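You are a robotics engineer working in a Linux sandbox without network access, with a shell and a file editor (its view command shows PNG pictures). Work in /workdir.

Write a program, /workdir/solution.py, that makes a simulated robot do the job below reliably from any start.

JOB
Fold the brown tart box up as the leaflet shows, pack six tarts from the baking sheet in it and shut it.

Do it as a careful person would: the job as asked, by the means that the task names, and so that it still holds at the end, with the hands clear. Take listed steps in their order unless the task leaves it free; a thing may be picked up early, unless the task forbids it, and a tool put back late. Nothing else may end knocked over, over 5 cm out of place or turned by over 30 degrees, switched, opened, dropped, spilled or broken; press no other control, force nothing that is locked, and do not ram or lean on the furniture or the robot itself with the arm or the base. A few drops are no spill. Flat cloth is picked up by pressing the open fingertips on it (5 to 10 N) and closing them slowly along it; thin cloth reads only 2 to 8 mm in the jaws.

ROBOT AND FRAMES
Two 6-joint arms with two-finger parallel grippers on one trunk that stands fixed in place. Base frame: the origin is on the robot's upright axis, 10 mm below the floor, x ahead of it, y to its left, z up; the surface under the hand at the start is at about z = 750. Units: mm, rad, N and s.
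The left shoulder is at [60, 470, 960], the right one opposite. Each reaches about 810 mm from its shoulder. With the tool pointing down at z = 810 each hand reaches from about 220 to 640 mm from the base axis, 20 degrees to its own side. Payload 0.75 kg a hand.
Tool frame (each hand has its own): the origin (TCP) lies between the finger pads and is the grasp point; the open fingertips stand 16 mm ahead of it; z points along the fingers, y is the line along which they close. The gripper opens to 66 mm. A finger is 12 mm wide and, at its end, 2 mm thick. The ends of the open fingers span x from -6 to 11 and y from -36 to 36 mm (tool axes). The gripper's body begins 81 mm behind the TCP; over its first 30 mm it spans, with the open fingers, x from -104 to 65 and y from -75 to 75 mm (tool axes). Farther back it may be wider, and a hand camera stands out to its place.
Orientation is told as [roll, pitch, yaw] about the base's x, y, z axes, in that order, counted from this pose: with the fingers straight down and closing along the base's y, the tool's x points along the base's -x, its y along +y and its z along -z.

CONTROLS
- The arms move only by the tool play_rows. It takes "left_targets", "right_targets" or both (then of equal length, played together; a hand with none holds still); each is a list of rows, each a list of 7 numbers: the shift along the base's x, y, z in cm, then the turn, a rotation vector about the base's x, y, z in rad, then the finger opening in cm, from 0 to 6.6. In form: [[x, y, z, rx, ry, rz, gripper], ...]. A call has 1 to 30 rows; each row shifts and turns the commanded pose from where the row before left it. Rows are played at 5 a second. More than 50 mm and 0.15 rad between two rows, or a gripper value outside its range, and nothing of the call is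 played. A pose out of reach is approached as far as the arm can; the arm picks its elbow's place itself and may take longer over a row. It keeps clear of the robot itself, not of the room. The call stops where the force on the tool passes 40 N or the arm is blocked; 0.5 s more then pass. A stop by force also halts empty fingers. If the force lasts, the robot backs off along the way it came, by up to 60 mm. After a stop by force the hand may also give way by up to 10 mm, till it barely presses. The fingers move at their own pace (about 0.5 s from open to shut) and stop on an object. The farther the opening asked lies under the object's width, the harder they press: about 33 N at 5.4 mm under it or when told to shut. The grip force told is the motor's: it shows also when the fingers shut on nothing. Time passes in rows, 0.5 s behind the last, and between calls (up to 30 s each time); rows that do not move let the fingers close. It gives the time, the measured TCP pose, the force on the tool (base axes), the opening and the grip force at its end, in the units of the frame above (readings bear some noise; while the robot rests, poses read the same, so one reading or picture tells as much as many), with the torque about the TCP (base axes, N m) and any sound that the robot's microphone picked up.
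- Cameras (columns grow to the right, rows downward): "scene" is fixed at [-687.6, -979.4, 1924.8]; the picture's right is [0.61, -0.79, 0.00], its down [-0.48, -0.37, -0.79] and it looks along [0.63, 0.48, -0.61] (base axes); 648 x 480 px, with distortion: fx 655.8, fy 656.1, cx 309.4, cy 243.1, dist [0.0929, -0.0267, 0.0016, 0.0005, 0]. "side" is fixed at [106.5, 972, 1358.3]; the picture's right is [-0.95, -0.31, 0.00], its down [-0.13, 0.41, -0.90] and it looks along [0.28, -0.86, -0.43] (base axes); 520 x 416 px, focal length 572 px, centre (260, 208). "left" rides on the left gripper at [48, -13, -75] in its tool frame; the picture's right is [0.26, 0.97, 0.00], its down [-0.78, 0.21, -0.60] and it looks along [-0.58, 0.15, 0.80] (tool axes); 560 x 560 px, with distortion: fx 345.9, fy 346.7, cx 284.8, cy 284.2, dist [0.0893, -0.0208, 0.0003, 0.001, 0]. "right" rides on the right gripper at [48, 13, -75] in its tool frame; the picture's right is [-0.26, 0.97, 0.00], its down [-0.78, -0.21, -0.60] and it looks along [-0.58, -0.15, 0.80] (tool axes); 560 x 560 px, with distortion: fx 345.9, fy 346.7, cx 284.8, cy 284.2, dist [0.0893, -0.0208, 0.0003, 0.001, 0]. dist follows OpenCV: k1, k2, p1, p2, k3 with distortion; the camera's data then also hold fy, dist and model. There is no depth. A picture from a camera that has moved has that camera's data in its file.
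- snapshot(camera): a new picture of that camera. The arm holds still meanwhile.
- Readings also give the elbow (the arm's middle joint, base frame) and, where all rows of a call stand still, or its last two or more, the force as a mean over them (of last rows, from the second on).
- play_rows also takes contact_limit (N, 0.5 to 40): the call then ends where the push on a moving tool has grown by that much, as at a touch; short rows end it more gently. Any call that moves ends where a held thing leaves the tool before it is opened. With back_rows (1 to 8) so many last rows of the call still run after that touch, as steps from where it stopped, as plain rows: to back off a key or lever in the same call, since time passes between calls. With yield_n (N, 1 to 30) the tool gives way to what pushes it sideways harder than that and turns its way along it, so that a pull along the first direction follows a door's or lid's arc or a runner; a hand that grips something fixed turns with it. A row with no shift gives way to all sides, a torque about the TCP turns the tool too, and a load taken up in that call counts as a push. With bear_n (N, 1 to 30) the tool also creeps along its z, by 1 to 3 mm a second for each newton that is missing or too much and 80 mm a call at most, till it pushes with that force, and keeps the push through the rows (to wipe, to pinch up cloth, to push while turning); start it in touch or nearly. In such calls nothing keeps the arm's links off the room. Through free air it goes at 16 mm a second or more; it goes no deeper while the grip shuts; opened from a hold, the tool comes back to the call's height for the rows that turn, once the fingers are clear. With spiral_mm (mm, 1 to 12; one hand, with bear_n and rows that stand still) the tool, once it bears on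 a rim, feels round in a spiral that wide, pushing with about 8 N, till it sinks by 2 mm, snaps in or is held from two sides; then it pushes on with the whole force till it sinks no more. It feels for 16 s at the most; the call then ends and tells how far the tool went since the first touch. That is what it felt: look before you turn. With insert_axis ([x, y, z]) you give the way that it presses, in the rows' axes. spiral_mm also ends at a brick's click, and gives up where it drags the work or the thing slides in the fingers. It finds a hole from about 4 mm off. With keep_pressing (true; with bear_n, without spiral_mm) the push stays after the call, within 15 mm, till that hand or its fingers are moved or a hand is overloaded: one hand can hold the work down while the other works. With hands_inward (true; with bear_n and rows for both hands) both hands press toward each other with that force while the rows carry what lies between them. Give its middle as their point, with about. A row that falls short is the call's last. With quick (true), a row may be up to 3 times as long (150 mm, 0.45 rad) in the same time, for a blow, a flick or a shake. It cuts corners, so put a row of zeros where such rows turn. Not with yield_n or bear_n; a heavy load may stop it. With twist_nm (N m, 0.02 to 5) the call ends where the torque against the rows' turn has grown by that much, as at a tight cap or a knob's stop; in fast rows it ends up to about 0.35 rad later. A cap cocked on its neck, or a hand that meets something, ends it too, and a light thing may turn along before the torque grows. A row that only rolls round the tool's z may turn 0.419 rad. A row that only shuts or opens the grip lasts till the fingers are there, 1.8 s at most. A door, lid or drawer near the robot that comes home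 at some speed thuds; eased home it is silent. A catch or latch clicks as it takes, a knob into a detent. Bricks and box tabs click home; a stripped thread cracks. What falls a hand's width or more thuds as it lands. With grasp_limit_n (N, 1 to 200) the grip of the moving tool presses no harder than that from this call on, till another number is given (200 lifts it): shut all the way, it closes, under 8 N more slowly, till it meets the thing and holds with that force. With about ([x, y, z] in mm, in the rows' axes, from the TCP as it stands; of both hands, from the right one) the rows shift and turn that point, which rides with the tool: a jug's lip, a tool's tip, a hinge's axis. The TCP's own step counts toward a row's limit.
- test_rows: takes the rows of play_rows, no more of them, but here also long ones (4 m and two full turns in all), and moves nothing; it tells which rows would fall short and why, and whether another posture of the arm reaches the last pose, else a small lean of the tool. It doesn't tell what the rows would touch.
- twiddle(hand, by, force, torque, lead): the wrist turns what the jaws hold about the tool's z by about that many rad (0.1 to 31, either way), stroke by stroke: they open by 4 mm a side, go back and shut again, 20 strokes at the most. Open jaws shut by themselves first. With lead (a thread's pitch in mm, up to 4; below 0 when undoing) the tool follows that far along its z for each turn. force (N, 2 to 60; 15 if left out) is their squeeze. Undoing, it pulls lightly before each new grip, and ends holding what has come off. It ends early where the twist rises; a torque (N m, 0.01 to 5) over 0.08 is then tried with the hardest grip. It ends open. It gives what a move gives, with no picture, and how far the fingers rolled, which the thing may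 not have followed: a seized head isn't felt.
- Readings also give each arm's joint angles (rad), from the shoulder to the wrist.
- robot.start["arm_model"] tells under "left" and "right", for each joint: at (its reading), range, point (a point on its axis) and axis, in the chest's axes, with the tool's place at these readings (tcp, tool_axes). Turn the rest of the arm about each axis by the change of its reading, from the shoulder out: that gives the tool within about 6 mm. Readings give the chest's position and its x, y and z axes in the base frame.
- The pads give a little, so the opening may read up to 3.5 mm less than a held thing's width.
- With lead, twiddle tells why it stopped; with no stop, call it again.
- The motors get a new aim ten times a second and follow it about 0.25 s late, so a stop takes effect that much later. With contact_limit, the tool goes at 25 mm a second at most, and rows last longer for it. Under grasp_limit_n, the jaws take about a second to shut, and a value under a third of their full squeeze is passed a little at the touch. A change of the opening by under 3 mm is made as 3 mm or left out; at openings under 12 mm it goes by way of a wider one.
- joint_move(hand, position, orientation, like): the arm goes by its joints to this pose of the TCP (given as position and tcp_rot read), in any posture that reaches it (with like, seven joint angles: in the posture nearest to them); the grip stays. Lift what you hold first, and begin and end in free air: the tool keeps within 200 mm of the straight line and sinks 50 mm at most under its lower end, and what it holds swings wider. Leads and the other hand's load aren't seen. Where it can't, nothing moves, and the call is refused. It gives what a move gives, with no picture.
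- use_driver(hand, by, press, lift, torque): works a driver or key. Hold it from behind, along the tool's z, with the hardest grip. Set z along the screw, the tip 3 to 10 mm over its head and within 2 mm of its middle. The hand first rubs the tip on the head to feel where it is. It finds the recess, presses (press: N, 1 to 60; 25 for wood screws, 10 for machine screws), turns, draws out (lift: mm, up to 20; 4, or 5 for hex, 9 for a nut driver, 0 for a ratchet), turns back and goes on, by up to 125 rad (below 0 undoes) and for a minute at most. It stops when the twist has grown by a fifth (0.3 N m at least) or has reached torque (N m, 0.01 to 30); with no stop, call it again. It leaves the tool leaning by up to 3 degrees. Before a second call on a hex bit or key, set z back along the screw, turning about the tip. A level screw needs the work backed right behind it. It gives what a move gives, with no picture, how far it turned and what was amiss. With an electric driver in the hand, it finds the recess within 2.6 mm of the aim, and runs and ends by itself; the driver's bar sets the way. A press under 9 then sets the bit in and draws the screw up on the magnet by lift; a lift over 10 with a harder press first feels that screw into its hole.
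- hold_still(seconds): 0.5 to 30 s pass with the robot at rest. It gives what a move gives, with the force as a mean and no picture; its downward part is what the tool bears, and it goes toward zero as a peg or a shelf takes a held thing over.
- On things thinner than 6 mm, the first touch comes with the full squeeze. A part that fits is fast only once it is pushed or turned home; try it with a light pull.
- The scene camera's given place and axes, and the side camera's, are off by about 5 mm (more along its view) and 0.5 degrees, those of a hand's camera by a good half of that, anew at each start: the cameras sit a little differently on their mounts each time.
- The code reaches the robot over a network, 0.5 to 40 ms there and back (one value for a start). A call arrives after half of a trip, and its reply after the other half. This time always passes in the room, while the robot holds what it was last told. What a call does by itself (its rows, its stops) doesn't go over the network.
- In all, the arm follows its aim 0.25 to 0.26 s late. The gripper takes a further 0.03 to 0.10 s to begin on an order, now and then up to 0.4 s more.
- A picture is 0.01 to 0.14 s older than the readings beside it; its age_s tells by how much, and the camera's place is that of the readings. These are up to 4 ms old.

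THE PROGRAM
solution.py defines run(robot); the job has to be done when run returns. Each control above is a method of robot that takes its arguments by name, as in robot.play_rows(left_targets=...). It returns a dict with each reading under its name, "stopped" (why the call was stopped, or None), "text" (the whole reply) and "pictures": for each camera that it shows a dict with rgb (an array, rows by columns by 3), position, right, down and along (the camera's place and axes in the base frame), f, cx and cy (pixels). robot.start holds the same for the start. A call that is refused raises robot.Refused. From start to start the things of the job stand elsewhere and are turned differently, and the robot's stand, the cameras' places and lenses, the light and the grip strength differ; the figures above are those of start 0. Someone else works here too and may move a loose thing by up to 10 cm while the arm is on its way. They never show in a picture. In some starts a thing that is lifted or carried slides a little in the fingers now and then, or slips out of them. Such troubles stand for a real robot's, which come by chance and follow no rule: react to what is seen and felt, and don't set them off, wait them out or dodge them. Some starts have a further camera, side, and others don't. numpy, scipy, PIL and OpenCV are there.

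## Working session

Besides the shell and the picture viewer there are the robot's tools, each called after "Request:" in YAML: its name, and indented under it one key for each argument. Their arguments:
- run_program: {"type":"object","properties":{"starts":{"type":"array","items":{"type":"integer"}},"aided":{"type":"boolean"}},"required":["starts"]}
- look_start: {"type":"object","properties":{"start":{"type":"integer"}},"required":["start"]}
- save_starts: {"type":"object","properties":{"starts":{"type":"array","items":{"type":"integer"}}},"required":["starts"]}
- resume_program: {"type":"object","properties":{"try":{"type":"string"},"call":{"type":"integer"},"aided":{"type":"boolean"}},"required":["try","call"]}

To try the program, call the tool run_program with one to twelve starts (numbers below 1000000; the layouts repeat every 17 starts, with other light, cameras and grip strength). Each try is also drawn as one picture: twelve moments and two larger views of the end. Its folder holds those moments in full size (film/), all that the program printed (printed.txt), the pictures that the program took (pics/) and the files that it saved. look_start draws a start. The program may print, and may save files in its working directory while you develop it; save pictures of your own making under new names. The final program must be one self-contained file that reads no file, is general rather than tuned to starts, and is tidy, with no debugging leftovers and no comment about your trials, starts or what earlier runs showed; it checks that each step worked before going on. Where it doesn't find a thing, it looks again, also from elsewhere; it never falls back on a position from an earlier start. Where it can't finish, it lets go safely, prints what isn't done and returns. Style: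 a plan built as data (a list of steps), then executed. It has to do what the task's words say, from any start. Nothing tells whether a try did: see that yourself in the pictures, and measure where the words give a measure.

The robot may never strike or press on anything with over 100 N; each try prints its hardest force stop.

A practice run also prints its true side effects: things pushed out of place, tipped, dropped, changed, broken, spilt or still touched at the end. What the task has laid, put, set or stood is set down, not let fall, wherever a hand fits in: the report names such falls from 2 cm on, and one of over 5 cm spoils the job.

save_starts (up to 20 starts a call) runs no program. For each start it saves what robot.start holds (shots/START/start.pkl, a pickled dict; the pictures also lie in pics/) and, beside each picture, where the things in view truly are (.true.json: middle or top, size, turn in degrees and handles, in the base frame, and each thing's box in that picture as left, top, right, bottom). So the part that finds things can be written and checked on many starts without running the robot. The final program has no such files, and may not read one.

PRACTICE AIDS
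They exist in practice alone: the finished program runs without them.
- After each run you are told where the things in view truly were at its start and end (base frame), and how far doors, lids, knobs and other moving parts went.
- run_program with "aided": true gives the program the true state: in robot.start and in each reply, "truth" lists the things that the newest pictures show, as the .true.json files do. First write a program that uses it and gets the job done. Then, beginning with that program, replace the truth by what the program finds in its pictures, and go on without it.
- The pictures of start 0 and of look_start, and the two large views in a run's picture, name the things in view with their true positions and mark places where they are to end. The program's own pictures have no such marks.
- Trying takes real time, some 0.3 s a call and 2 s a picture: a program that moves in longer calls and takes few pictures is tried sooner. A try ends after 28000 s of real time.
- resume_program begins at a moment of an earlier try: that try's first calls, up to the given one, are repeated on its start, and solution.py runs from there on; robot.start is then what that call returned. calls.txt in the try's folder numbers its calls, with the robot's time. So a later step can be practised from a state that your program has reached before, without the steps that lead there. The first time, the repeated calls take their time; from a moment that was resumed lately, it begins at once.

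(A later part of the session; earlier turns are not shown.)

Request:
run_program:
  starts: [28,29,30,42,48,54,55,56,57,58,59,66]
  aided: true

```text
start 28: the program ran to its end; ended at 2623 s after 1630 calls; force stops 0; side effects: butter tart broken; picture: runs/088_start28/film.png
truly, at the start (base frame, mm): brown tart box middle [341.0, -203.0, 746.0], turned 167.0 degrees; tart middle [506.0, 239.0, 759.0], turned 75.0 degrees; brown tart box inside top [341.0, -205.0, 748.0], turned 167.0 degrees; tart middle [477.0, 158.0, 759.0], turned 1.0 degrees; tart middle [406.0, 184.0, 759.0], turned -36.0 degrees; tart middle [435.0, 265.0, 759.0], turned 38.0 degrees; tart middle [449.0, 78.0, 759.0], turned -73.0 degrees; tart middle [377.0, 103.0, 759.0], turned -110.0 degrees; brown tart box front wall middle [366.0, -99.0, 746.0], turned to -0.0 degrees (shut 90.0, open 0.0); brown tart box wall top middle [372.0, -70.0, 746.0], turned to -0.0 degrees (shut 90.0, open 0.0); brown tart box inner wall middle [379.0, -43.0, 746.0], turned to -0.0 degrees (shut 90.0, open 0.0); brown tart box right front ear middle [237.0, -68.0, 746.0], turned to -0.0 degrees (shut 90.0, open 0.0); brown tart box right side middle [213.0, -173.0, 746.0], turned to 0.0 degrees (shut 90.0, open 0.0); brown tart box left front ear middle [494.0, -128.0, 746.0], turned to -0.0 degrees (shut 90.0, open 0.0); baking sheet middle [442.0, 171.0, 750.0], turned -20.0 degrees; brown tart box left side middle [470.0, -233.0, 746.0], turned to 0.0 degrees (shut 90.0, open 0.0)
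truly, at the end (base frame, mm): brown tart box middle [325.0, -61.0, 746.0], turned 177.0 degrees; tart middle [387.0, -104.0, 758.0], turned -120.0 degrees; brown tart box inside top [325.0, -63.0, 748.0], turned 177.0 degrees; tart middle [265.0, -91.0, 758.0], turned -116.0 degrees; tart middle [326.0, -33.0, 757.0], turned 76.0 degrees; tart middle [324.0, -95.0, 758.0], turned 48.0 degrees; tart middle [387.0, -40.0, 758.0], turned -8.0 degrees; tart middle [268.0, -31.0, 758.0], turned -73.0 degrees; tart box leaflet middle [683.0, -337.0, 877.0], turned -96.0 degrees; brown tart box left back ear middle [399.0, -144.0, 772.0], turned to 89.5 degrees (shut 90.0, open 0.0); brown tart box back wall middle [320.0, -144.0, 772.0], turned to 87.6 degrees (shut 90.0, open 0.0); brown tart box left lid wing middle [427.0, -71.0, 775.0], turned to 89.7 degrees (shut 90.0, open 0.0); brown tart box left side middle [432.0, -67.0, 772.0], turned to 89.5 degrees (shut 90.0, open 0.0); brown tart box lid middle [325.0, -68.0, 795.0], turned to 94.0 degrees (shut 90.0, open 0.0); brown tart box right back ear middle [243.0, -135.0, 771.0], turned to 89.5 degrees (shut 90.0, open 0.0); baking sheet middle [442.0, 171.0, 750.0], turned -20.0 degrees
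truly, parts that move: brown tart box front wall turns from 90 (shut) to 0 (open) degrees: -0 at the start, -0.4 to 90.6 on the way, 89.5 at the end; brown tart box wall top turns from 90 (shut) to 0 (open) degrees: -0 at the start, -1.3 to 80.4 on the way, 80.1 at the end; brown tart box inner wall turns from 90 (shut) to 0 (open) degrees: -0 at the start, -0 to 139.4 on the way, 99 at the end; brown tart box right front ear turns from 90 (shut) to 0 (open) degrees: -0 at the start, -38.8 to 141 on the way, 89.6 at the end; brown tart box right side turns from 90 (shut) to 0 (open) degrees: 0 at the start, 0 to 149.4 on the way, 90.3 at the end; brown tart box left front ear turns from 90 (shut) to 0 (open) degrees: -0 at the start, -13 to 140.3 on the way, 89.6 at the end; brown tart box left side turns from 90 (shut) to 0 (open) degrees: 0 at the start, 0 to 140.8 on the way, 89.5 at the end; brown tart box back wall turns from 90 (shut) to 0 (open) degrees: -0 at the start, -0.1 to 90.6 on the way, 87.6 at the end

start 29: the program ran to its end; ended at 2606 s after 1601 calls; force stops 1, the hardest at 45 N; side effects: none; picture: runs/088_start29/film.png
truly, at the start (base frame, mm): brown tart box middle [403.0, -92.0, 746.0], turned 166.0 degrees; tart middle [402.0, 291.0, 759.0], turned -9.0 degrees; brown tart box inside top [402.0, -94.0, 748.0], turned 166.0 degrees; tart middle [411.0, 215.0, 759.0], turned -83.0 degrees; tart middle [486.0, 301.0, 759.0], turned 28.0 degrees; tart middle [477.0, 377.0, 759.0], turned 102.0 degrees; tart middle [495.0, 225.0, 759.0], turned -46.0 degrees; tart middle [393.0, 367.0, 759.0], turned 65.0 degrees; baking sheet middle [444.0, 296.0, 750.0], turned 7.0 degrees; brown tart box right front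 ear middle [301.0, 44.0, 746.0], turned to -0.0 degrees (shut 90.0, open 0.0); brown tart box right side middle [275.0, -60.0, 746.0], turned to 0.0 degrees (shut 90.0, open 0.0); brown tart box front wall middle [429.0, 12.0, 746.0], turned to -0.0 degrees (shut 90.0, open 0.0); brown tart box wall top middle [436.0, 40.0, 746.0], turned to -0.0 degrees (shut 90.0, open 0.0); brown tart box inner wall middle [442.0, 68.0, 746.0], turned to -0.0 degrees (shut 90.0, open 0.0); brown tart box right back ear middle [249.0, -164.0, 746.0], turned to 0.0 degrees (shut 90.0, open 0.0); brown tart box back wall middle [377.0, -196.0, 746.0], turned to -0.0 degrees (shut 90.0, open 0.0)
truly, at the end (base frame, mm): brown tart box middle [350.0, -49.0, 746.0], turned -179.0 degrees; tart middle [413.0, -86.0, 758.0], turned 1.0 degrees; brown tart box inside top [350.0, -51.0, 748.0], turned -179.0 degrees; tart middle [288.0, -86.0, 758.0], turned -15.0 degrees; tart middle [354.0, -86.0, 758.0], turned 112.0 degrees; tart middle [409.0, -23.0, 758.0], turned -46.0 degrees; tart middle [290.0, -24.0, 758.0], turned 27.0 degrees; tart middle [349.0, -22.0, 758.0], turned -75.0 degrees; brown tart box left back ear middle [430.0, -126.0, 772.0], turned to 89.5 degrees (shut 90.0, open 0.0); baking sheet middle [444.0, 296.0, 750.0], turned 7.0 degrees; brown tart box back wall middle [352.0, -132.0, 772.0], turned to 87.6 degrees (shut 90.0, open 0.0); brown tart box left lid wing middle [452.0, -51.0, 776.0], turned to 90.2 degrees (shut 90.0, open 0.0); brown tart box left side middle [456.0, -47.0, 772.0], turned to 89.7 degrees (shut 90.0, open 0.0); brown tart box right back ear middle [274.0, -130.0, 772.0], turned to 89.5 degrees (shut 90.0, open 0.0); brown tart box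 lid middle [350.0, -56.0, 796.0], turned to 93.6 degrees (shut 90.0, open 0.0); tart box leaflet middle [793.0, -83.0, 878.0], turned -92.0 degrees
truly, parts that move: brown tart box right front ear turns from 90 (shut) to 0 (open) degrees: -0 at the start, -25.1 to 152.3 on the way, 89.6 at the end; brown tart box right side turns from 90 (shut) to 0 (open) degrees: 0 at the start, 0 to 145.3 on the way, 90 at the end; brown tart box front wall turns from 90 (shut) to 0 (open) degrees: -0 at the start, -1.3 to 90.6 on the way, 89.5 at the end; brown tart box wall top turns from 90 (shut) to 0 (open) degrees: -0 at the start, -2.9 to 80.8 on the way, 80.5 at the end; brown tart box inner wall turns from 90 (shut) to 0 (open) degrees: -0 at the start, -0 to 139 on the way, 98.6 at the end; brown tart box right back ear turns from 90 (shut) to 0 (open) degrees: 0 at the start, -25.1 to 159.1 on the way, 89.5 at the end; brown tart box back wall turns from 90 (shut) to 0 (open) degrees: -0 at the start, -0.2 to 90 on the way, 87.6 at the end; brown tart box right lid wing turns from 90 (shut) to 0 (open) degrees: 0 at the start, 0 to 152.7 on the way, 88 at the end

start 30: the program ran to its end; ended at 2710 s after 1676 calls; force stops 1, the hardest at 43 N; side effects: none; picture: runs/088_start30/film.png
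truly, at the start (base frame, mm): brown tart box middle [447.0, -168.0, 733.0], turned 175.0 degrees; tart middle [484.0, 215.0, 745.0], turned 15.0 degrees; brown tart box inside top [447.0, -169.0, 734.0], turned 175.0 degrees; tart middle [492.0, 292.0, 745.0], turned 89.0 degrees; tart middle [477.0, 138.0, 745.0], turned -59.0 degrees; tart middle [406.0, 300.0, 745.0], turned 52.0 degrees; tart middle [391.0, 146.0, 745.0], turned -96.0 degrees; tart middle [399.0, 223.0, 745.0], turned -22.0 degrees; baking sheet middle [441.0, 219.0, 736.0], turned -6.0 degrees; brown tart box right front ear middle [326.0, -48.0, 733.0], turned to -0.0 degrees (shut 90.0, open 0.0); brown tart box right side middle [316.0, -155.0, 733.0], turned to 0.0 degrees (shut 90.0, open 0.0); brown tart box front wall middle [457.0, -61.0, 733.0], turned to -0.0 degrees (shut 90.0, open 0.0); brown tart box wall top middle [460.0, -32.0, 733.0], turned to -0.0 degrees (shut 90.0, open 0.0); brown tart box inner wall middle [463.0, -4.0, 733.0], turned to -0.0 degrees (shut 90.0, open 0.0); brown tart box right back ear middle [306.0, -261.0, 733.0], turned to 0.0 degrees (shut 90.0, open 0.0); brown tart box back wall middle [437.0, -274.0, 733.0], turned to -0.0 degrees (shut 90.0, open 0.0)
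truly, at the end (base frame, mm): brown tart box middle [356.0, -39.0, 733.0], turned -180.0 degrees; tart middle [415.0, -75.0, 745.0], turned 89.0 degrees; brown tart box inside top [356.0, -40.0, 734.0], turned -180.0 degrees; tart middle [357.0, -10.0, 745.0], turned -27.0 degrees; tart middle [356.0, -73.0, 745.0], turned -12.0 degrees; tart middle [414.0, -11.0, 745.0], turned 16.0 degrees; tart middle [297.0, -12.0, 745.0], turned -59.0 degrees; tart middle [471.0, 147.0, 745.0], turned -94.0 degrees; brown tart box left back ear middle [435.0, -117.0, 759.0], turned to 89.7 degrees (shut 90.0, open 0.0); brown tart box back wall middle [356.0, -121.0, 759.0], turned to 87.6 degrees (shut 90.0, open 0.0); baking sheet middle [441.0, 219.0, 736.0], turned -6.0 degrees; brown tart box left lid wing middle [458.0, -42.0, 763.0], turned to 89.3 degrees (shut 90.0, open 0.0); brown tart box left side middle [463.0, -38.0, 759.0], turned to 89.4 degrees (shut 90.0, open 0.0); brown tart box right back ear middle [279.0, -118.0, 758.0], turned to 89.5 degrees (shut 90.0, open 0.0); brown tart box lid middle [356.0, -46.0, 783.0], turned to 93.4 degrees (shut 90.0, open 0.0); tart box leaflet middle [796.0, -169.0, 864.0], turned -69.0 degrees
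truly, parts that move: brown tart box right front ear turns from 90 (shut) to 0 (open) degrees: -0 at the start, -42.4 to 149.8 on the way, 89.6 at the end; brown tart box right side turns from 90 (shut) to 0 (open) degrees: 0 at the start, 0 to 152.2 on the way, 90.9 at the end; brown tart box front wall turns from 90 (shut) to 0 (open) degrees: -0 at the start, -0.1 to 92.3 on the way, 89.5 at the end; brown tart box wall top turns from 90 (shut) to 0 (open) degrees: -0 at the start, -0.4 to 80 on the way, 79.3 at the end; brown tart box inner wall turns from 90 (shut) to 0 (open) degrees: -0 at the start, -0 to 148.6 on the way, 99.8 at the end; brown tart box right back ear turns from 90 (shut) to 0 (open) degrees: 0 at the start, -42.7 to 153.5 on the way, 89.5 at the end; brown tart box back wall turns from 90 (shut) to 0 (open) degrees: -0 at the start, -0.2 to 90.5 on the way, 87.6 at the end; brown tart box right lid wing turns from 90 (shut) to 0 (open) degrees: 0 at the start, 0 to 158.2 on the way, 90.6 at the end

start 42: the program ran to its end; ended at 2593 s after 1545 calls; force stops 2, the hardest at 42 N; side effects: none; picture: runs/088_start42/film.png
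truly, at the start (base frame, mm): brown tart box middle [441.0, -288.0, 742.0], turned -169.0 degrees; tart middle [383.0, 31.0, 755.0], turned 153.0 degrees; brown tart box inside top [441.0, -290.0, 743.0], turned -169.0 degrees; tart middle [462.0, 38.0, 755.0], turned 79.0 degrees; tart middle [535.0, 128.0, 755.0], turned 42.0 degrees; tart middle [376.0, 115.0, 755.0], turned -170.0 degrees; tart middle [542.0, 45.0, 755.0], turned 5.0 degrees; tart middle [455.0, 122.0, 755.0], turned 116.0 degrees; baking sheet middle [459.0, 80.0, 746.0], turned 95.0 degrees; brown tart box right front ear middle [290.0, -208.0, 742.0], turned to -0.0 degrees (shut 90.0, open 0.0); brown tart box inner wall middle [409.0, -127.0, 742.0], turned to -0.0 degrees (shut 90.0, open 0.0); brown tart box wall top middle [414.0, -155.0, 742.0], turned to -0.0 degrees (shut 90.0, open 0.0); brown tart box front wall middle [420.0, -183.0, 742.0], turned to -0.0 degrees (shut 90.0, open 0.0); brown tart box right side middle [311.0, -314.0, 742.0], turned to 0.0 degrees (shut 90.0, open 0.0); brown tart box left front ear middle [550.0, -157.0, 742.0], turned to -0.0 degrees (shut 90.0, open 0.0); brown tart box right back ear middle [332.0, -418.0, 742.0], turned to 0.0 degrees (shut 90.0, open 0.0)
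truly, at the end (base frame, mm): brown tart box middle [353.0, -117.0, 742.0], turned 176.0 degrees; tart middle [412.0, -160.0, 754.0], turned 127.0 degrees; brown tart box inside top [353.0, -119.0, 743.0], turned 176.0 degrees; tart middle [290.0, -154.0, 754.0], turned 61.0 degrees; tart middle [352.0, -154.0, 754.0], turned 73.0 degrees; tart middle [413.0, -97.0, 754.0], turned 6.0 degrees; tart middle [294.0, -88.0, 754.0], turned -51.0 degrees; tart middle [353.0, -91.0, 754.0], turned -176.0 degrees; brown tart box left back ear middle [425.0, -201.0, 768.0], turned to 89.5 degrees (shut 90.0, open 0.0); tart box leaflet middle [758.0, -393.0, 873.0], turned -89.0 degrees; brown tart box back wall middle [347.0, -200.0, 768.0], turned to 87.6 degrees (shut 90.0, open 0.0); brown tart box left lid wing middle [454.0, -129.0, 771.0], turned to 90.4 degrees (shut 90.0, open 0.0); brown tart box left side middle [459.0, -125.0, 768.0], turned to 89.9 degrees (shut 90.0, open 0.0); brown tart box lid middle [352.0, -124.0, 791.0], turned to 94.0 degrees (shut 90.0, open 0.0); brown tart box right back ear middle [270.0, -190.0, 767.0], turned to 89.5 degrees (shut 90.0, open 0.0); brown tart box left front ear middle [435.0, -45.0, 768.0], turned to 89.6 degrees (shut 90.0, open 0.0)
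truly, parts that move: brown tart box right front ear turns from 90 (shut) to 0 (open) degrees: -0 at the start, -27.9 to 152 on the way, 89.6 at the end; brown tart box inner wall turns from 90 (shut) to 0 (open) degrees: -0 at the start, -0 to 138 on the way, 97.9 at the end; brown tart box wall top turns from 90 (shut) to 0 (open) degrees: -0 at the start, -0.6 to 81.8 on the way, 81.2 at the end; brown tart box front wall turns from 90 (shut) to 0 (open) degrees: -0 at the start, -0.1 to 90.6 on the way, 89.5 at the end; brown tart box right side turns from 90 (shut) to 0 (open) degrees: 0 at the start, 0 to 146.8 on the way, 90.7 at the end; brown tart box left front ear turns from 90 (shut) to 0 (open) degrees: -0 at the start, -16.2 to 136.2 on the way, 89.6 at the end; brown tart box right back ear turns from 90 (shut) to 0 (open) degrees: 0 at the start, -27.9 to 164.7 on the way, 89.5 at the end; brown tart box back wall turns from 90 (shut) to 0 (open) degrees: -0 at the start, -0.1 to 90 on the way, 87.6 at the end

start 48: the program ran to its end; ended at 2553 s after 1546 calls; force stops 2, the hardest at 40 N; side effects: none; picture: runs/088_start48/film.png
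truly, at the start (base frame, mm): brown tart box middle [276.0, -85.0, 744.0], turned 166.0 degrees; tart middle [488.0, 234.0, 758.0], turned -17.0 degrees; brown tart box inside top [276.0, -87.0, 746.0], turned 166.0 degrees; tart middle [372.0, 255.0, 758.0], turned 20.0 degrees; tart middle [423.0, 186.0, 758.0], turned -54.0 degrees; tart middle [322.0, 324.0, 758.0], turned 94.0 degrees; tart middle [438.0, 303.0, 758.0], turned 57.0 degrees; tart middle [387.0, 372.0, 758.0], turned 131.0 degrees; brown tart box front wall middle [302.0, 19.0, 744.0], turned to -0.0 degrees (shut 90.0, open 0.0); brown tart box wall top middle [309.0, 47.0, 744.0], turned to -0.0 degrees (shut 90.0, open 0.0); brown tart box inner wall middle [316.0, 74.0, 744.0], turned to -0.0 degrees (shut 90.0, open 0.0); brown tart box right front ear middle [174.0, 51.0, 744.0], turned to -0.0 degrees (shut 90.0, open 0.0); brown tart box left front ear middle [431.0, -13.0, 744.0], turned to -0.0 degrees (shut 90.0, open 0.0); brown tart box right side middle [148.0, -53.0, 744.0], turned to -0.0 degrees (shut 90.0, open 0.0); brown tart box left side middle [405.0, -117.0, 744.0], turned to 0.0 degrees (shut 90.0, open 0.0); brown tart box back wall middle [250.0, -189.0, 744.0], turned to -0.0 degrees (shut 90.0, open 0.0)
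truly, at the end (base frame, mm): brown tart box middle [350.0, -37.0, 744.0], turned 179.0 degrees; tart middle [410.0, -73.0, 757.0], turned 120.0 degrees; brown tart box inside top [350.0, -38.0, 746.0], turned 179.0 degrees; tart middle [291.0, -71.0, 757.0], turned -61.0 degrees; tart middle [353.0, -70.0, 757.0], turned 67.0 degrees; tart middle [412.0, -13.0, 757.0], turned 94.0 degrees; tart middle [293.0, -7.0, 757.0], turned -18.0 degrees; tart middle [354.0, -11.0, 757.0], turned -54.0 degrees; brown tart box left back ear middle [427.0, -116.0, 770.0], turned to 89.6 degrees (shut 90.0, open 0.0); baking sheet middle [405.0, 279.0, 748.0], turned 36.0 degrees; brown tart box back wall middle [349.0, -119.0, 770.0], turned to 87.6 degrees (shut 90.0, open 0.0); tart box leaflet middle [691.0, -110.0, 875.0], turned -90.0 degrees; brown tart box left lid wing middle [452.0, -42.0, 774.0], turned to 90.2 degrees (shut 90.0, open 0.0); brown tart box left side middle [457.0, -38.0, 770.0], turned to 89.4 degrees (shut 90.0, open 0.0); brown tart box lid middle [350.0, -44.0, 794.0], turned to 93.4 degrees (shut 90.0, open 0.0); brown tart box wall top middle [351.0, 42.0, 796.0], turned to 80.5 degrees (shut 90.0, open 0.0)
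truly, parts that move: brown tart box front wall turns from 90 (shut) to 0 (open) degrees: -0 at the start, -0.2 to 90.6 on the way, 89.5 at the end; brown tart box wall top turns from 90 (shut) to 0 (open) degrees: -0 at the start, -0.8 to 81.9 on the way, 80.5 at the end; brown tart box inner wall turns from 90 (shut) to 0 (open) degrees: -0 at the start, -0 to 142.3 on the way, 98.6 at the end; brown tart box right front ear turns from 90 (shut) to 0 (open) degrees: -0 at the start, -11.6 to 134.9 on the way, 89.6 at the end; brown tart box left front ear turns from 90 (shut) to 0 (open) degrees: -0 at the start, -52.7 to 135.5 on the way, 89.6 at the end; brown tart box right side turns from 90 (shut) to 0 (open) degrees: -0 at the start, -0 to 140 on the way, 90 at the end; brown tart box left side turns from 90 (shut) to 0 (open) degrees: 0 at the start, 0 to 153 on the way, 89.4 at the end; brown tart box back wall turns from 90 (shut) to 0 (open) degrees: -0 at the start, -0.5 to 90.5 on the way, 87.6 at the end

start 54: the program ran to its end; ended at 2552 s after 1584 calls; force stops 1, the hardest at 40 N; side effects: none; picture: runs/088_start54/film.png
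truly, at the start (base frame, mm): brown tart box middle [368.0, -193.0, 733.0], turned 163.0 degrees; tart middle [423.0, 132.0, 746.0], turned -90.0 degrees; brown tart box inside top [367.0, -194.0, 734.0], turned 163.0 degrees; tart middle [500.0, 281.0, 746.0], turned 95.0 degrees; tart middle [424.0, 207.0, 746.0], turned -16.0 degrees; tart middle [500.0, 132.0, 746.0], turned -53.0 degrees; tart middle [500.0, 206.0, 746.0], turned 21.0 degrees; tart middle [424.0, 282.0, 746.0], turned 58.0 degrees; brown tart box wall top middle [407.0, -62.0, 733.0], turned to -0.0 degrees (shut 90.0, open 0.0); brown tart box front wall middle [399.0, -90.0, 733.0], turned to -0.0 degrees (shut 90.0, open 0.0); brown tart box inner wall middle [415.0, -35.0, 733.0], turned to -0.0 degrees (shut 90.0, open 0.0); brown tart box right front ear middle [272.0, -52.0, 733.0], turned to -0.0 degrees (shut 90.0, open 0.0); baking sheet middle [462.0, 207.0, 736.0], turned 0.0 degrees; brown tart box right side middle [241.0, -155.0, 733.0], turned to 0.0 degrees (shut 90.0, open 0.0); brown tart box left front ear middle [525.0, -128.0, 733.0], turned to -0.0 degrees (shut 90.0, open 0.0); brown tart box left side middle [494.0, -231.0, 733.0], turned to 0.0 degrees (shut 90.0, open 0.0)
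truly, at the end (base frame, mm): brown tart box middle [352.0, -25.0, 733.0], turned -179.0 degrees; tart middle [411.0, -60.0, 745.0], turned -28.0 degrees; brown tart box inside top [352.0, -27.0, 734.0], turned -179.0 degrees; tart middle [290.0, -58.0, 745.0], turned 22.0 degrees; tart middle [356.0, -57.0, 745.0], turned 66.0 degrees; tart middle [408.0, 2.0, 745.0], turned 21.0 degrees; tart middle [292.0, 1.0, 745.0], turned -51.0 degrees; tart middle [351.0, 2.0, 745.0], turned -82.0 degrees; tart box leaflet middle [651.0, -289.0, 864.0], turned -94.0 degrees; brown tart box left back ear middle [431.0, -102.0, 758.0], turned to 89.5 degrees (shut 90.0, open 0.0); brown tart box back wall middle [353.0, -108.0, 758.0], turned to 87.5 degrees (shut 90.0, open 0.0); brown tart box left lid wing middle [453.0, -27.0, 763.0], turned to 90.7 degrees (shut 90.0, open 0.0); brown tart box left side middle [458.0, -23.0, 758.0], turned to 90.4 degrees (shut 90.0, open 0.0); baking sheet middle [462.0, 207.0, 736.0], turned 0.0 degrees; brown tart box lid middle [352.0, -32.0, 783.0], turned to 92.9 degrees (shut 90.0, open 0.0); brown tart box right back ear middle [275.0, -104.0, 758.0], turned to 89.5 degrees (shut 90.0, open 0.0)
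truly, parts that move: brown tart box wall top turns from 90 (shut) to 0 (open) degrees: -0 at the start, -0.3 to 80.5 on the way, 80.3 at the end; brown tart box front wall turns from 90 (shut) to 0 (open) degrees: -0 at the start, -0.3 to 90.6 on the way, 89.5 at the end; brown tart box inner wall turns from 90 (shut) to 0 (open) degrees: -0 at the start, -0 to 142.3 on the way, 98.8 at the end; brown tart box right front ear turns from 90 (shut) to 0 (open) degrees: -0 at the start, -13.9 to 150.2 on the way, 89.6 at the end; brown tart box right side turns from 90 (shut) to 0 (open) degrees: 0 at the start, 0 to 141.3 on the way, 90 at the end; brown tart box left front ear turns from 90 (shut) to 0 (open) degrees: -0 at the start, -23.1 to 131.6 on the way, 89.6 at the end; brown tart box left side turns from 90 (shut) to 0 (open) degrees: 0 at the start, 0 to 144.6 on the way, 90.4 at the end; brown tart box back wall turns from 90 (shut) to 0 (open) degrees: -0 at the start, -0.2 to 90.5 on the way, 87.5 at the end

start 55: the program ran to its end; ended at 2841 s after 1667 calls; force stops 0; side effects: none; picture: runs/088_start55/film.png
truly, at the start (base frame, mm): brown tart box middle [330.0, -244.0, 735.0], turned 155.0 degrees; tart middle [431.0, 163.0, 749.0], turned 138.0 degrees; brown tart box inside top [330.0, -245.0, 737.0], turned 155.0 degrees; tart middle [353.0, 201.0, 749.0], turned 175.0 degrees; tart middle [398.0, 93.0, 749.0], turned -148.0 degrees; tart middle [319.0, 131.0, 749.0], turned -111.0 degrees; tart middle [465.0, 233.0, 749.0], turned 64.0 degrees; tart middle [386.0, 271.0, 749.0], turned 101.0 degrees; brown tart box front wall middle [375.0, -146.0, 735.0], turned to -0.0 degrees (shut 90.0, open 0.0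); brown tart box wall top middle [387.0, -120.0, 735.0], turned to -0.0 degrees (shut 90.0, open 0.0); brown tart box inner wall middle [399.0, -94.0, 735.0], turned to -0.0 degrees (shut 90.0, open 0.0); brown tart box left front ear middle [495.0, -201.0, 735.0], turned to -0.0 degrees (shut 90.0, open 0.0); brown tart box right front ear middle [255.0, -91.0, 735.0], turned to -0.0 degrees (shut 90.0, open 0.0); baking sheet middle [392.0, 182.0, 739.0], turned 154.0 degrees; brown tart box left side middle [451.0, -299.0, 735.0], turned to 0.0 degrees (shut 90.0, open 0.0); brown tart box right side middle [210.0, -189.0, 735.0], turned to 0.0 degrees (shut 90.0, open 0.0)
truly, at the end (base frame, mm): brown tart box middle [320.0, -64.0, 735.0], turned 179.0 degrees; tart middle [379.0, -99.0, 748.0], turned -140.0 degrees; brown tart box inside top [320.0, -66.0, 737.0], turned 179.0 degrees; tart middle [261.0, -96.0, 748.0], turned 95.0 degrees; tart middle [319.0, -97.0, 748.0], turned 112.0 degrees; tart middle [378.0, -38.0, 748.0], turned 138.0 degrees; tart middle [260.0, -35.0, 748.0], turned 64.0 degrees; tart middle [321.0, -38.0, 748.0], turned -148.0 degrees; tart box leaflet middle [623.0, -281.0, 866.0], turned -91.0 degrees; brown tart box left back ear middle [398.0, -143.0, 761.0], turned to 89.5 degrees (shut 90.0, open 0.0); brown tart box back wall middle [320.0, -147.0, 761.0], turned to 87.6 degrees (shut 90.0, open 0.0); baking sheet middle [392.0, 182.0, 739.0], turned 154.0 degrees; brown tart box left lid wing middle [422.0, -69.0, 764.0], turned to 89.9 degrees (shut 90.0, open 0.0); brown tart box left side middle [427.0, -65.0, 761.0], turned to 89.8 degrees (shut 90.0, open 0.0); brown tart box lid middle [320.0, -71.0, 784.0],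 turned to 94.0 degrees (shut 90.0, open 0.0); brown tart box right back ear middle [242.0, -142.0, 761.0], turned to 89.5 degrees (shut 90.0, open 0.0)
truly, parts that move: brown tart box front wall turns from 90 (shut) to 0 (open) degrees: -0 at the start, -0.4 to 93.6 on the way, 89.6 at the end; brown tart box wall top turns from 90 (shut) to 0 (open) degrees: -0 at the start, -1.7 to 79.8 on the way, 79.2 at the end; brown tart box inner wall turns from 90 (shut) to 0 (open) degrees: -0 at the start, -0 to 142.3 on the way, 99.9 at the end; brown tart box left front ear turns from 90 (shut) to 0 (open) degrees: -0 at the start, -37.1 to 139.4 on the way, 89.6 at the end; brown tart box right front ear turns from 90 (shut) to 0 (open) degrees: -0 at the start, -38.1 to 145.1 on the way, 89.6 at the end; brown tart box left side turns from 90 (shut) to 0 (open) degrees: 0 at the start, 0 to 148.9 on the way, 89.8 at the end; brown tart box right side turns from 90 (shut) to 0 (open) degrees: 0 at the start, 0 to 149 on the way, 90.5 at the end; brown tart box back wall turns from 90 (shut) to 0 (open) degrees: -0 at the start, -0.3 to 89.8 on the way, 87.6 at the end

start 56: the program ran to its end; ended at 2584 s after 1567 calls; force stops 0; side effects: none; picture: runs/088_start56/film.png
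truly, at the start (base frame, mm): brown tart box middle [398.0, -130.0, 742.0], turned -178.0 degrees; tart middle [464.0, 312.0, 754.0], turned 78.0 degrees; brown tart box inside top [398.0, -132.0, 743.0], turned -178.0 degrees; tart middle [568.0, 271.0, 754.0], turned 41.0 degrees; tart middle [594.0, 202.0, 754.0], turned -33.0 degrees; tart middle [543.0, 341.0, 754.0], turned 115.0 degrees; tart middle [515.0, 173.0, 754.0], turned -70.0 degrees; tart middle [489.0, 243.0, 754.0], turned 4.0 degrees; brown tart box right front ear middle [263.0, -27.0, 742.0], turned to -0.0 degrees (shut 90.0, open 0.0); brown tart box front wall middle [395.0, -23.0, 742.0], turned to -0.0 degrees (shut 90.0, open 0.0); brown tart box wall top middle [394.0, 6.0, 742.0], turned to -0.0 degrees (shut 90.0, open 0.0); brown tart box right side middle [266.0, -135.0, 742.0], turned to 0.0 degrees (shut 90.0, open 0.0); brown tart box inner wall middle [393.0, 34.0, 742.0], turned to -0.0 degrees (shut 90.0, open 0.0); baking sheet middle [529.0, 257.0, 745.0], turned 20.0 degrees; brown tart box right back ear middle [269.0, -241.0, 742.0], turned to 0.0 degrees (shut 90.0, open 0.0); brown tart box left front ear middle [527.0, -19.0, 742.0], turned to -0.0 degrees (shut 90.0, open 0.0)
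truly, at the end (base frame, mm): brown tart box middle [351.0, -46.0, 742.0], turned -179.0 degrees; tart middle [414.0, -84.0, 753.0], turned 113.0 degrees; brown tart box inside top [351.0, -48.0, 743.0], turned -179.0 degrees; tart middle [289.0, -85.0, 753.0], turned -76.0 degrees; tart middle [357.0, -85.0, 753.0], turned 88.0 degrees; tart middle [411.0, -20.0, 753.0], turned -32.0 degrees; tart middle [293.0, -22.0, 753.0], turned 42.0 degrees; tart middle [351.0, -19.0, 753.0], turned -60.0 degrees; brown tart box left back ear middle [431.0, -123.0, 767.0], turned to 89.4 degrees (shut 90.0, open 0.0); brown tart box back wall middle [353.0, -129.0, 767.0], turned to 87.6 degrees (shut 90.0, open 0.0); tart box leaflet middle [782.0, -207.0, 873.0], turned -96.0 degrees; brown tart box left lid wing middle [453.0, -48.0, 772.0], turned to 90.6 degrees (shut 90.0, open 0.0); brown tart box right back ear middle [275.0, -126.0, 767.0], turned to 89.5 degrees (shut 90.0, open 0.0); brown tart box left side middle [458.0, -44.0, 767.0], turned to 89.6 degrees (shut 90.0, open 0.0); brown tart box lid middle [351.0, -53.0, 792.0], turned to 92.9 degrees (shut 90.0, open 0.0); baking sheet middle [529.0, 257.0, 745.0], turned 20.0 degrees
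truly, parts that move: brown tart box right front ear turns from 90 (shut) to 0 (open) degrees: -0 at the start, -62.5 to 143.3 on the way, 89.6 at the end; brown tart box front wall turns from 90 (shut) to 0 (open) degrees: -0 at the start, -0.1 to 90.6 on the way, 89.5 at the end; brown tart box wall top turns from 90 (shut) to 0 (open) degrees: -0 at the start, -0.5 to 80.5 on the way, 79.7 at the end; brown tart box right side turns from 90 (shut) to 0 (open) degrees: 0 at the start, 0 to 156.1 on the way, 90.6 at the end; brown tart box inner wall turns from 90 (shut) to 0 (open) degrees: -0 at the start, -0 to 137.4 on the way, 99.4 at the end; brown tart box right back ear turns from 90 (shut) to 0 (open) degrees: 0 at the start, -62.4 to 166.7 on the way, 89.5 at the end; brown tart box left front ear turns from 90 (shut) to 0 (open) degrees: -0 at the start, -40.5 to 132.3 on the way, 89.6 at the end; brown tart box right lid wing turns from 90 (shut) to 0 (open) degrees: 0 at the start, 0 to 171.3 on the way, 100.6 at the end

start 57: the program ran to its end; ended at 2646 s after 1655 calls; force stops 1, the hardest at 40 N; side effects: none; picture: runs/088_start57/film.png
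truly, at the start (base frame, mm): brown tart box middle [261.0, -219.0, 747.0], turned -179.0 degrees; tart middle [373.0, 194.0, 760.0], turned -57.0 degrees; brown tart box inside top [261.0, -221.0, 749.0], turned -179.0 degrees; tart middle [422.0, 251.0, 760.0], turned 17.0 degrees; tart middle [391.0, 80.0, 760.0], turned -94.0 degrees; tart middle [488.0, 194.0, 760.0], turned 54.0 degrees; tart middle [324.0, 137.0, 760.0], turned -131.0 degrees; tart middle [440.0, 137.0, 760.0], turned -20.0 degrees; brown tart box left front ear middle [392.0, -110.0, 747.0], turned to -0.0 degrees (shut 90.0, open 0.0); brown tart box front wall middle [260.0, -112.0, 747.0], turned to -0.0 degrees (shut 90.0, open 0.0); brown tart box wall top middle [259.0, -83.0, 747.0], turned to -0.0 degrees (shut 90.0, open 0.0); brown tart box inner wall middle [259.0, -55.0, 747.0], turned to -0.0 degrees (shut 90.0, open 0.0); brown tart box left side middle [393.0, -217.0, 747.0], turned to 0.0 degrees (shut 90.0, open 0.0); baking sheet middle [406.0, 166.0, 751.0], turned -41.0 degrees; brown tart box left back ear middle [395.0, -324.0, 747.0], turned to 0.0 degrees (shut 90.0, open 0.0); brown tart box back wall middle [263.0, -327.0, 747.0], turned to -0.0 degrees (shut 90.0, open 0.0)
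truly, at the end (base frame, mm): brown tart box middle [325.0, -72.0, 747.0], turned -174.0 degrees; tart middle [388.0, -106.0, 759.0], turned -37.0 degrees; brown tart box inside top [325.0, -74.0, 749.0], turned -174.0 degrees; tart middle [268.0, -115.0, 759.0], turned -49.0 degrees; tart middle [329.0, -109.0, 759.0], turned -131.0 degrees; tart middle [380.0, -38.0, 759.0], turned 18.0 degrees; tart middle [261.0, -49.0, 759.0], turned 65.0 degrees; tart middle [322.0, -44.0, 759.0], turned -174.0 degrees; tart box leaflet middle [644.0, -244.0, 879.0], turned -86.0 degrees; brown tart box left back ear middle [410.0, -143.0, 773.0], turned to 89.6 degrees (shut 90.0, open 0.0); brown tart box back wall middle [333.0, -155.0, 773.0], turned to 87.6 degrees (shut 90.0, open 0.0); brown tart box left lid wing middle [427.0, -66.0, 777.0], turned to 89.1 degrees (shut 90.0, open 0.0); brown tart box left side middle [431.0, -62.0, 773.0], turned to 89.4 degrees (shut 90.0, open 0.0); brown tart box lid middle [325.0, -79.0, 797.0], turned to 93.4 degrees (shut 90.0, open 0.0); baking sheet middle [406.0, 166.0, 751.0], turned -41.0 degrees; brown tart box right lid wing middle [226.0, -86.0, 777.0], turned to 97.6 degrees (shut 90.0, open 0.0)
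truly, parts that move: brown tart box left front ear turns from 90 (shut) to 0 (open) degrees: -0 at the start, -19.6 to 133.5 on the way, 89.6 at the end; brown tart box front wall turns from 90 (shut) to 0 (open) degrees: -0 at the start, -0.1 to 90.6 on the way, 89.5 at the end; brown tart box wall top turns from 90 (shut) to 0 (open) degrees: -0 at the start, -0.3 to 81 on the way, 80.7 at the end; brown tart box inner wall turns from 90 (shut) to 0 (open) degrees: -0 at the start, -0 to 140 on the way, 98.4 at the end; brown tart box left side turns from 90 (shut) to 0 (open) degrees: 0 at the start, 0 to 143.3 on the way, 89.4 at the end; brown tart box left back ear turns from 90 (shut) to 0 (open) degrees: 0 at the start, -19.6 to 157.1 on the way, 89.6 at the end; brown tart box back wall turns from 90 (shut) to 0 (open) degrees: -0 at the start, -1 to 89.9 on the way, 87.6 at the end; brown tart box lid turns from 90 (shut) to 0 (open) degrees: 0 at the start, -0.4 to 93.4 on the way, 93.4 at the end

start 58: the program ran to its end; ended at 2694 s after 1670 calls; force stops 0; side effects: none; picture: runs/088_start58/film.png
truly, at the start (base frame, mm): brown tart box middle [359.0, -227.0, 742.0], turned -173.0 degrees; tart middle [471.0, 154.0, 755.0], turned -17.0 degrees; brown tart box inside top [359.0, -229.0, 743.0], turned -173.0 degrees; tart middle [420.0, 87.0, 755.0], turned -91.0 degrees; tart middle [453.0, 274.0, 755.0], turned 20.0 degrees; tart middle [402.0, 207.0, 755.0], turned -54.0 degrees; tart middle [350.0, 140.0, 755.0], turned -128.0 degrees; tart middle [523.0, 220.0, 755.0], turned 57.0 degrees; baking sheet middle [436.0, 180.0, 745.0], turned -38.0 degrees; brown tart box right front ear middle [216.0,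 -136.0, 742.0], turned to -0.0 degrees (shut 90.0, open 0.0); brown tart box wall top middle [343.0, -92.0, 742.0], turned to -0.0 degrees (shut 90.0, open 0.0); brown tart box inner wall middle [340.0, -64.0, 742.0], turned to -0.0 degrees (shut 90.0, open 0.0); brown tart box front wall middle [347.0, -121.0, 742.0], turned to -0.0 degrees (shut 90.0, open 0.0); brown tart box right side middle [228.0, -243.0, 742.0], turned to 0.0 degrees (shut 90.0, open 0.0); brown tart box left front ear middle [478.0, -105.0, 742.0], turned to -0.0 degrees (shut 90.0, open 0.0); brown tart box left side middle [491.0, -212.0, 742.0], turned to 0.0 degrees (shut 90.0, open 0.0)
truly, at the end (base frame, mm): brown tart box middle [329.0, -65.0, 742.0], turned 177.0 degrees; tart middle [389.0, -108.0, 754.0], turned -33.0 degrees; brown tart box inside top [329.0, -67.0, 743.0], turned 177.0 degrees; tart middle [265.0, -96.0, 754.0], turned -59.0 degrees; tart middle [332.0, -102.0, 754.0], turned -3.0 degrees; tart middle [388.0, -43.0, 754.0], turned -137.0 degrees; tart middle [274.0, -36.0, 754.0], turned 58.0 degrees; tart middle [332.0, -36.0, 754.0], turned -80.0 degrees; tart box leaflet middle [659.0, -320.0, 873.0], turned -85.0 degrees; brown tart box left back ear middle [403.0, -148.0, 767.0], turned to 89.5 degrees (shut 90.0, open 0.0); brown tart box back wall middle [325.0, -148.0, 767.0], turned to 87.7 degrees (shut 90.0, open 0.0); brown tart box left lid wing middle [431.0, -75.0, 770.0], turned to 90.3 degrees (shut 90.0, open 0.0); brown tart box left side middle [435.0, -71.0, 767.0], turned to 90.0 degrees (shut 90.0, open 0.0); brown tart box lid middle [329.0, -72.0, 790.0], turned to 94.1 degrees (shut 90.0, open 0.0); baking sheet middle [436.0,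 180.0, 745.0], turned -38.0 degrees; brown tart box right lid wing middle [230.0, -64.0, 771.0], turned to 99.3 degrees (shut 90.0, open 0.0)
truly, parts that move: brown tart box right front ear turns from 90 (shut) to 0 (open) degrees: -0 at the start, -49.7 to 148.5 on the way, 89.6 at the end; brown tart box wall top turns from 90 (shut) to 0 (open) degrees: -0 at the start, -2.9 to 80 on the way, 79.5 at the end; brown tart box inner wall turns from 90 (shut) to 0 (open) degrees: -0 at the start, -0 to 147.1 on the way, 99.5 at the end; brown tart box front wall turns from 90 (shut) to 0 (open) degrees: -0 at the start, -1.2 to 90.6 on the way, 89.5 at the end; brown tart box right side turns from 90 (shut) to 0 (open) degrees: 0 at the start, 0 to 152.3 on the way, 90.6 at the end; brown tart box left front ear turns from 90 (shut) to 0 (open) degrees: -0 at the start, -43.1 to 138.5 on the way, 89.6 at the end; brown tart box left side turns from 90 (shut) to 0 (open) degrees: 0 at the start, 0 to 150.4 on the way, 90 at the end; brown tart box right back ear turns from 90 (shut) to 0 (open) degrees: 0 at the start, -49.6 to 166.3 on the way, 89.5 at the end

start 59: the program ran to its end; ended at 2830 s after 1699 calls; force stops 0; side effects: none; picture: runs/088_start59/film.png
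truly, at the start (base frame, mm): brown tart box middle [441.0, -288.0, 742.0], turned -169.0 degrees; tart middle [383.0, 31.0, 755.0], turned 153.0 degrees; brown tart box inside top [441.0, -290.0, 743.0], turned -169.0 degrees; tart middle [462.0, 38.0, 755.0], turned 79.0 degrees; tart middle [535.0, 128.0, 755.0], turned 42.0 degrees; tart middle [376.0, 115.0, 755.0], turned -170.0 degrees; tart middle [542.0, 45.0, 755.0], turned 5.0 degrees; tart middle [455.0, 122.0, 755.0], turned 116.0 degrees; brown tart box back wall middle [461.0, -393.0, 742.0], turned to -0.0 degrees (shut 90.0, open 0.0); brown tart box front wall middle [420.0, -183.0, 742.0], turned to -0.0 degrees (shut 90.0, open 0.0); baking sheet middle [459.0, 80.0, 746.0], turned 95.0 degrees; brown tart box right side middle [311.0, -314.0, 742.0], turned to 0.0 degrees (shut 90.0, open 0.0); brown tart box left side middle [570.0, -263.0, 742.0], turned to 0.0 degrees (shut 90.0, open 0.0); brown tart box wall top middle [414.0, -155.0, 742.0], turned to -0.0 degrees (shut 90.0, open 0.0); brown tart box right back ear middle [332.0, -418.0, 742.0], turned to 0.0 degrees (shut 90.0, open 0.0); brown tart box left back ear middle [591.0, -368.0, 742.0], turned to 0.0 degrees (shut 90.0, open 0.0)
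truly, at the end (base frame, mm): brown tart box middle [355.0, -119.0, 742.0], turned 175.0 degrees; tart middle [414.0, -163.0, 754.0], turned 166.0 degrees; brown tart box inside top [355.0, -121.0, 743.0], turned 175.0 degrees; tart middle [290.0, -153.0, 754.0], turned 40.0 degrees; tart middle [354.0, -154.0, 754.0], turned 103.0 degrees; tart middle [415.0, -99.0, 754.0], turned 27.0 degrees; tart middle [296.0, -89.0, 754.0], turned -52.0 degrees; tart middle [354.0, -92.0, 754.0], turned -166.0 degrees; brown tart box left back ear middle [427.0, -204.0, 767.0], turned to 89.5 degrees (shut 90.0, open 0.0); tart box leaflet middle [759.0, -392.0, 873.0], turned -89.0 degrees; brown tart box back wall middle [349.0, -202.0, 768.0], turned to 87.5 degrees (shut 90.0, open 0.0); brown tart box left lid wing middle [457.0, -131.0, 773.0], turned to 90.0 degrees (shut 90.0, open 0.0); brown tart box left side middle [462.0, -128.0, 768.0], turned to 90.1 degrees (shut 90.0, open 0.0); brown tart box lid middle [355.0, -126.0, 793.0], turned to 92.7 degrees (shut 90.0, open 0.0); brown tart box right back ear middle [272.0, -191.0, 768.0], turned to 89.5 degrees (shut 90.0, open 0.0); brown tart box left front ear middle [439.0, -47.0, 767.0], turned to 89.6 degrees (shut 90.0, open 0.0)
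truly, parts that move: brown tart box back wall turns from 90 (shut) to 0 (open) degrees: -0 at the start, -1.5 to 89.6 on the way, 87.5 at the end; brown tart box front wall turns from 90 (shut) to 0 (open) degrees: -0 at the start, -0.1 to 90.7 on the way, 89.5 at the end; brown tart box right side turns from 90 (shut) to 0 (open) degrees: 0 at the start, 0 to 148.1 on the way, 89.9 at the end; brown tart box left side turns from 90 (shut) to 0 (open) degrees: 0 at the start, 0 to 151.7 on the way, 90.1 at the end; brown tart box wall top turns from 90 (shut) to 0 (open) degrees: -0 at the start, -0.4 to 81.2 on the way, 80.7 at the end; brown tart box right back ear turns from 90 (shut) to 0 (open) degrees: 0 at the start, -33.1 to 167.6 on the way, 89.5 at the end; brown tart box left back ear turns from 90 (shut) to 0 (open) degrees: 0 at the start, -45.4 to 155.7 on the way, 89.5 at the end; brown tart box inner wall turns from 90 (shut) to 0 (open) degrees: -0 at the start, -0 to 140.6 on the way, 98.4 at the end

start 66: the program ran to its end; ended at 2675 s after 1667 calls; force stops 0; side effects: none; picture: runs/088_start66/film.png
truly, at the start (base frame, mm): brown tart box middle [346.0, -71.0, 735.0], turned 162.0 degrees; tart middle [367.0, 355.0, 749.0], turned 88.0 degrees; brown tart box inside top [346.0, -73.0, 737.0], turned 162.0 degrees; tart middle [274.0, 240.0, 749.0], turned -124.0 degrees; tart middle [426.0, 307.0, 749.0], turned 51.0 degrees; tart middle [333.0, 192.0, 749.0], turned -161.0 degrees; tart middle [320.0, 298.0, 749.0], turned 162.0 degrees; tart middle [380.0, 250.0, 749.0], turned 125.0 degrees; brown tart box right front ear middle [254.0, 72.0, 735.0], turned to -0.0 degrees (shut 90.0, open 0.0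); brown tart box front wall middle [379.0, 31.0, 735.0], turned to -0.0 degrees (shut 90.0, open 0.0); brown tart box right side middle [220.0, -30.0, 735.0], turned to 0.0 degrees (shut 90.0, open 0.0); brown tart box wall top middle [388.0, 59.0, 735.0], turned to -0.0 degrees (shut 90.0, open 0.0); brown tart box inner wall middle [397.0, 86.0, 735.0], turned to -0.0 degrees (shut 90.0, open 0.0); brown tart box right back ear middle [188.0, -132.0, 735.0], turned to 0.0 degrees (shut 90.0, open 0.0); baking sheet middle [350.0, 274.0, 739.0], turned 141.0 degrees; brown tart box back wall middle [313.0, -173.0, 735.0], turned to -0.0 degrees (shut 90.0, open 0.0)
truly, at the end (base frame, mm): brown tart box middle [353.0, -34.0, 735.0], turned 179.0 degrees; tart middle [411.0, -72.0, 748.0], turned -84.0 degrees; brown tart box inside top [353.0, -36.0, 737.0], turned 179.0 degrees; tart middle [292.0, -66.0, 748.0], turned 73.0 degrees; tart middle [352.0, -69.0, 748.0], turned 49.0 degrees; tart middle [410.0, -9.0, 748.0], turned 156.0 degrees; tart middle [294.0, -5.0, 748.0], turned 51.0 degrees; tart middle [354.0, -6.0, 748.0], turned -151.0 degrees; baking sheet middle [350.0, 275.0, 739.0], turned 141.0 degrees; brown tart box left back ear middle [430.0, -114.0, 761.0], turned to 89.7 degrees (shut 90.0, open 0.0); brown tart box back wall middle [352.0, -117.0, 761.0], turned to 87.7 degrees (shut 90.0, open 0.0); brown tart box left lid wing middle [455.0, -40.0, 764.0], turned to 89.9 degrees (shut 90.0, open 0.0); tart box leaflet middle [691.0, -65.0, 867.0], turned -66.0 degrees; brown tart box left side middle [460.0, -36.0, 761.0], turned to 89.6 degrees (shut 90.0, open 0.0); brown tart box right back ear middle [275.0, -112.0, 761.0], turned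 to 89.5 degrees (shut 90.0, open 0.0); brown tart box lid middle [353.0, -41.0, 783.0], turned to 94.5 degrees (shut 90.0, open 0.0)
truly, parts that move: brown tart box right front ear turns from 90 (shut) to 0 (open) degrees: -0 at the start, -35.2 to 151.5 on the way, 89.6 at the end; brown tart box front wall turns from 90 (shut) to 0 (open) degrees: -0 at the start, -0.1 to 90.6 on the way, 89.5 at the end; brown tart box right side turns from 90 (shut) to 0 (open) degrees: 0 at the start, 0 to 148.5 on the way, 90.4 at the end; brown tart box wall top turns from 90 (shut) to 0 (open) degrees: -0 at the start, -0.5 to 81.7 on the way, 80.2 at the end; brown tart box inner wall turns from 90 (shut) to 0 (open) degrees: -0 at the start, -0 to 147.1 on the way, 99.2 at the end; brown tart box right back ear turns from 90 (shut) to 0 (open) degrees: 0 at the start, -35.1 to 165.2 on the way, 89.5 at the end; brown tart box back wall turns from 90 (shut) to 0 (open) degrees: -0 at the start, -0.2 to 90.5 on the way, 87.7 at the end; brown tart box lid turns from 90 (shut) to 0 (open) degrees: 0 at the start, -0.4 to 94.5 on the way, 94.5 at the end
```

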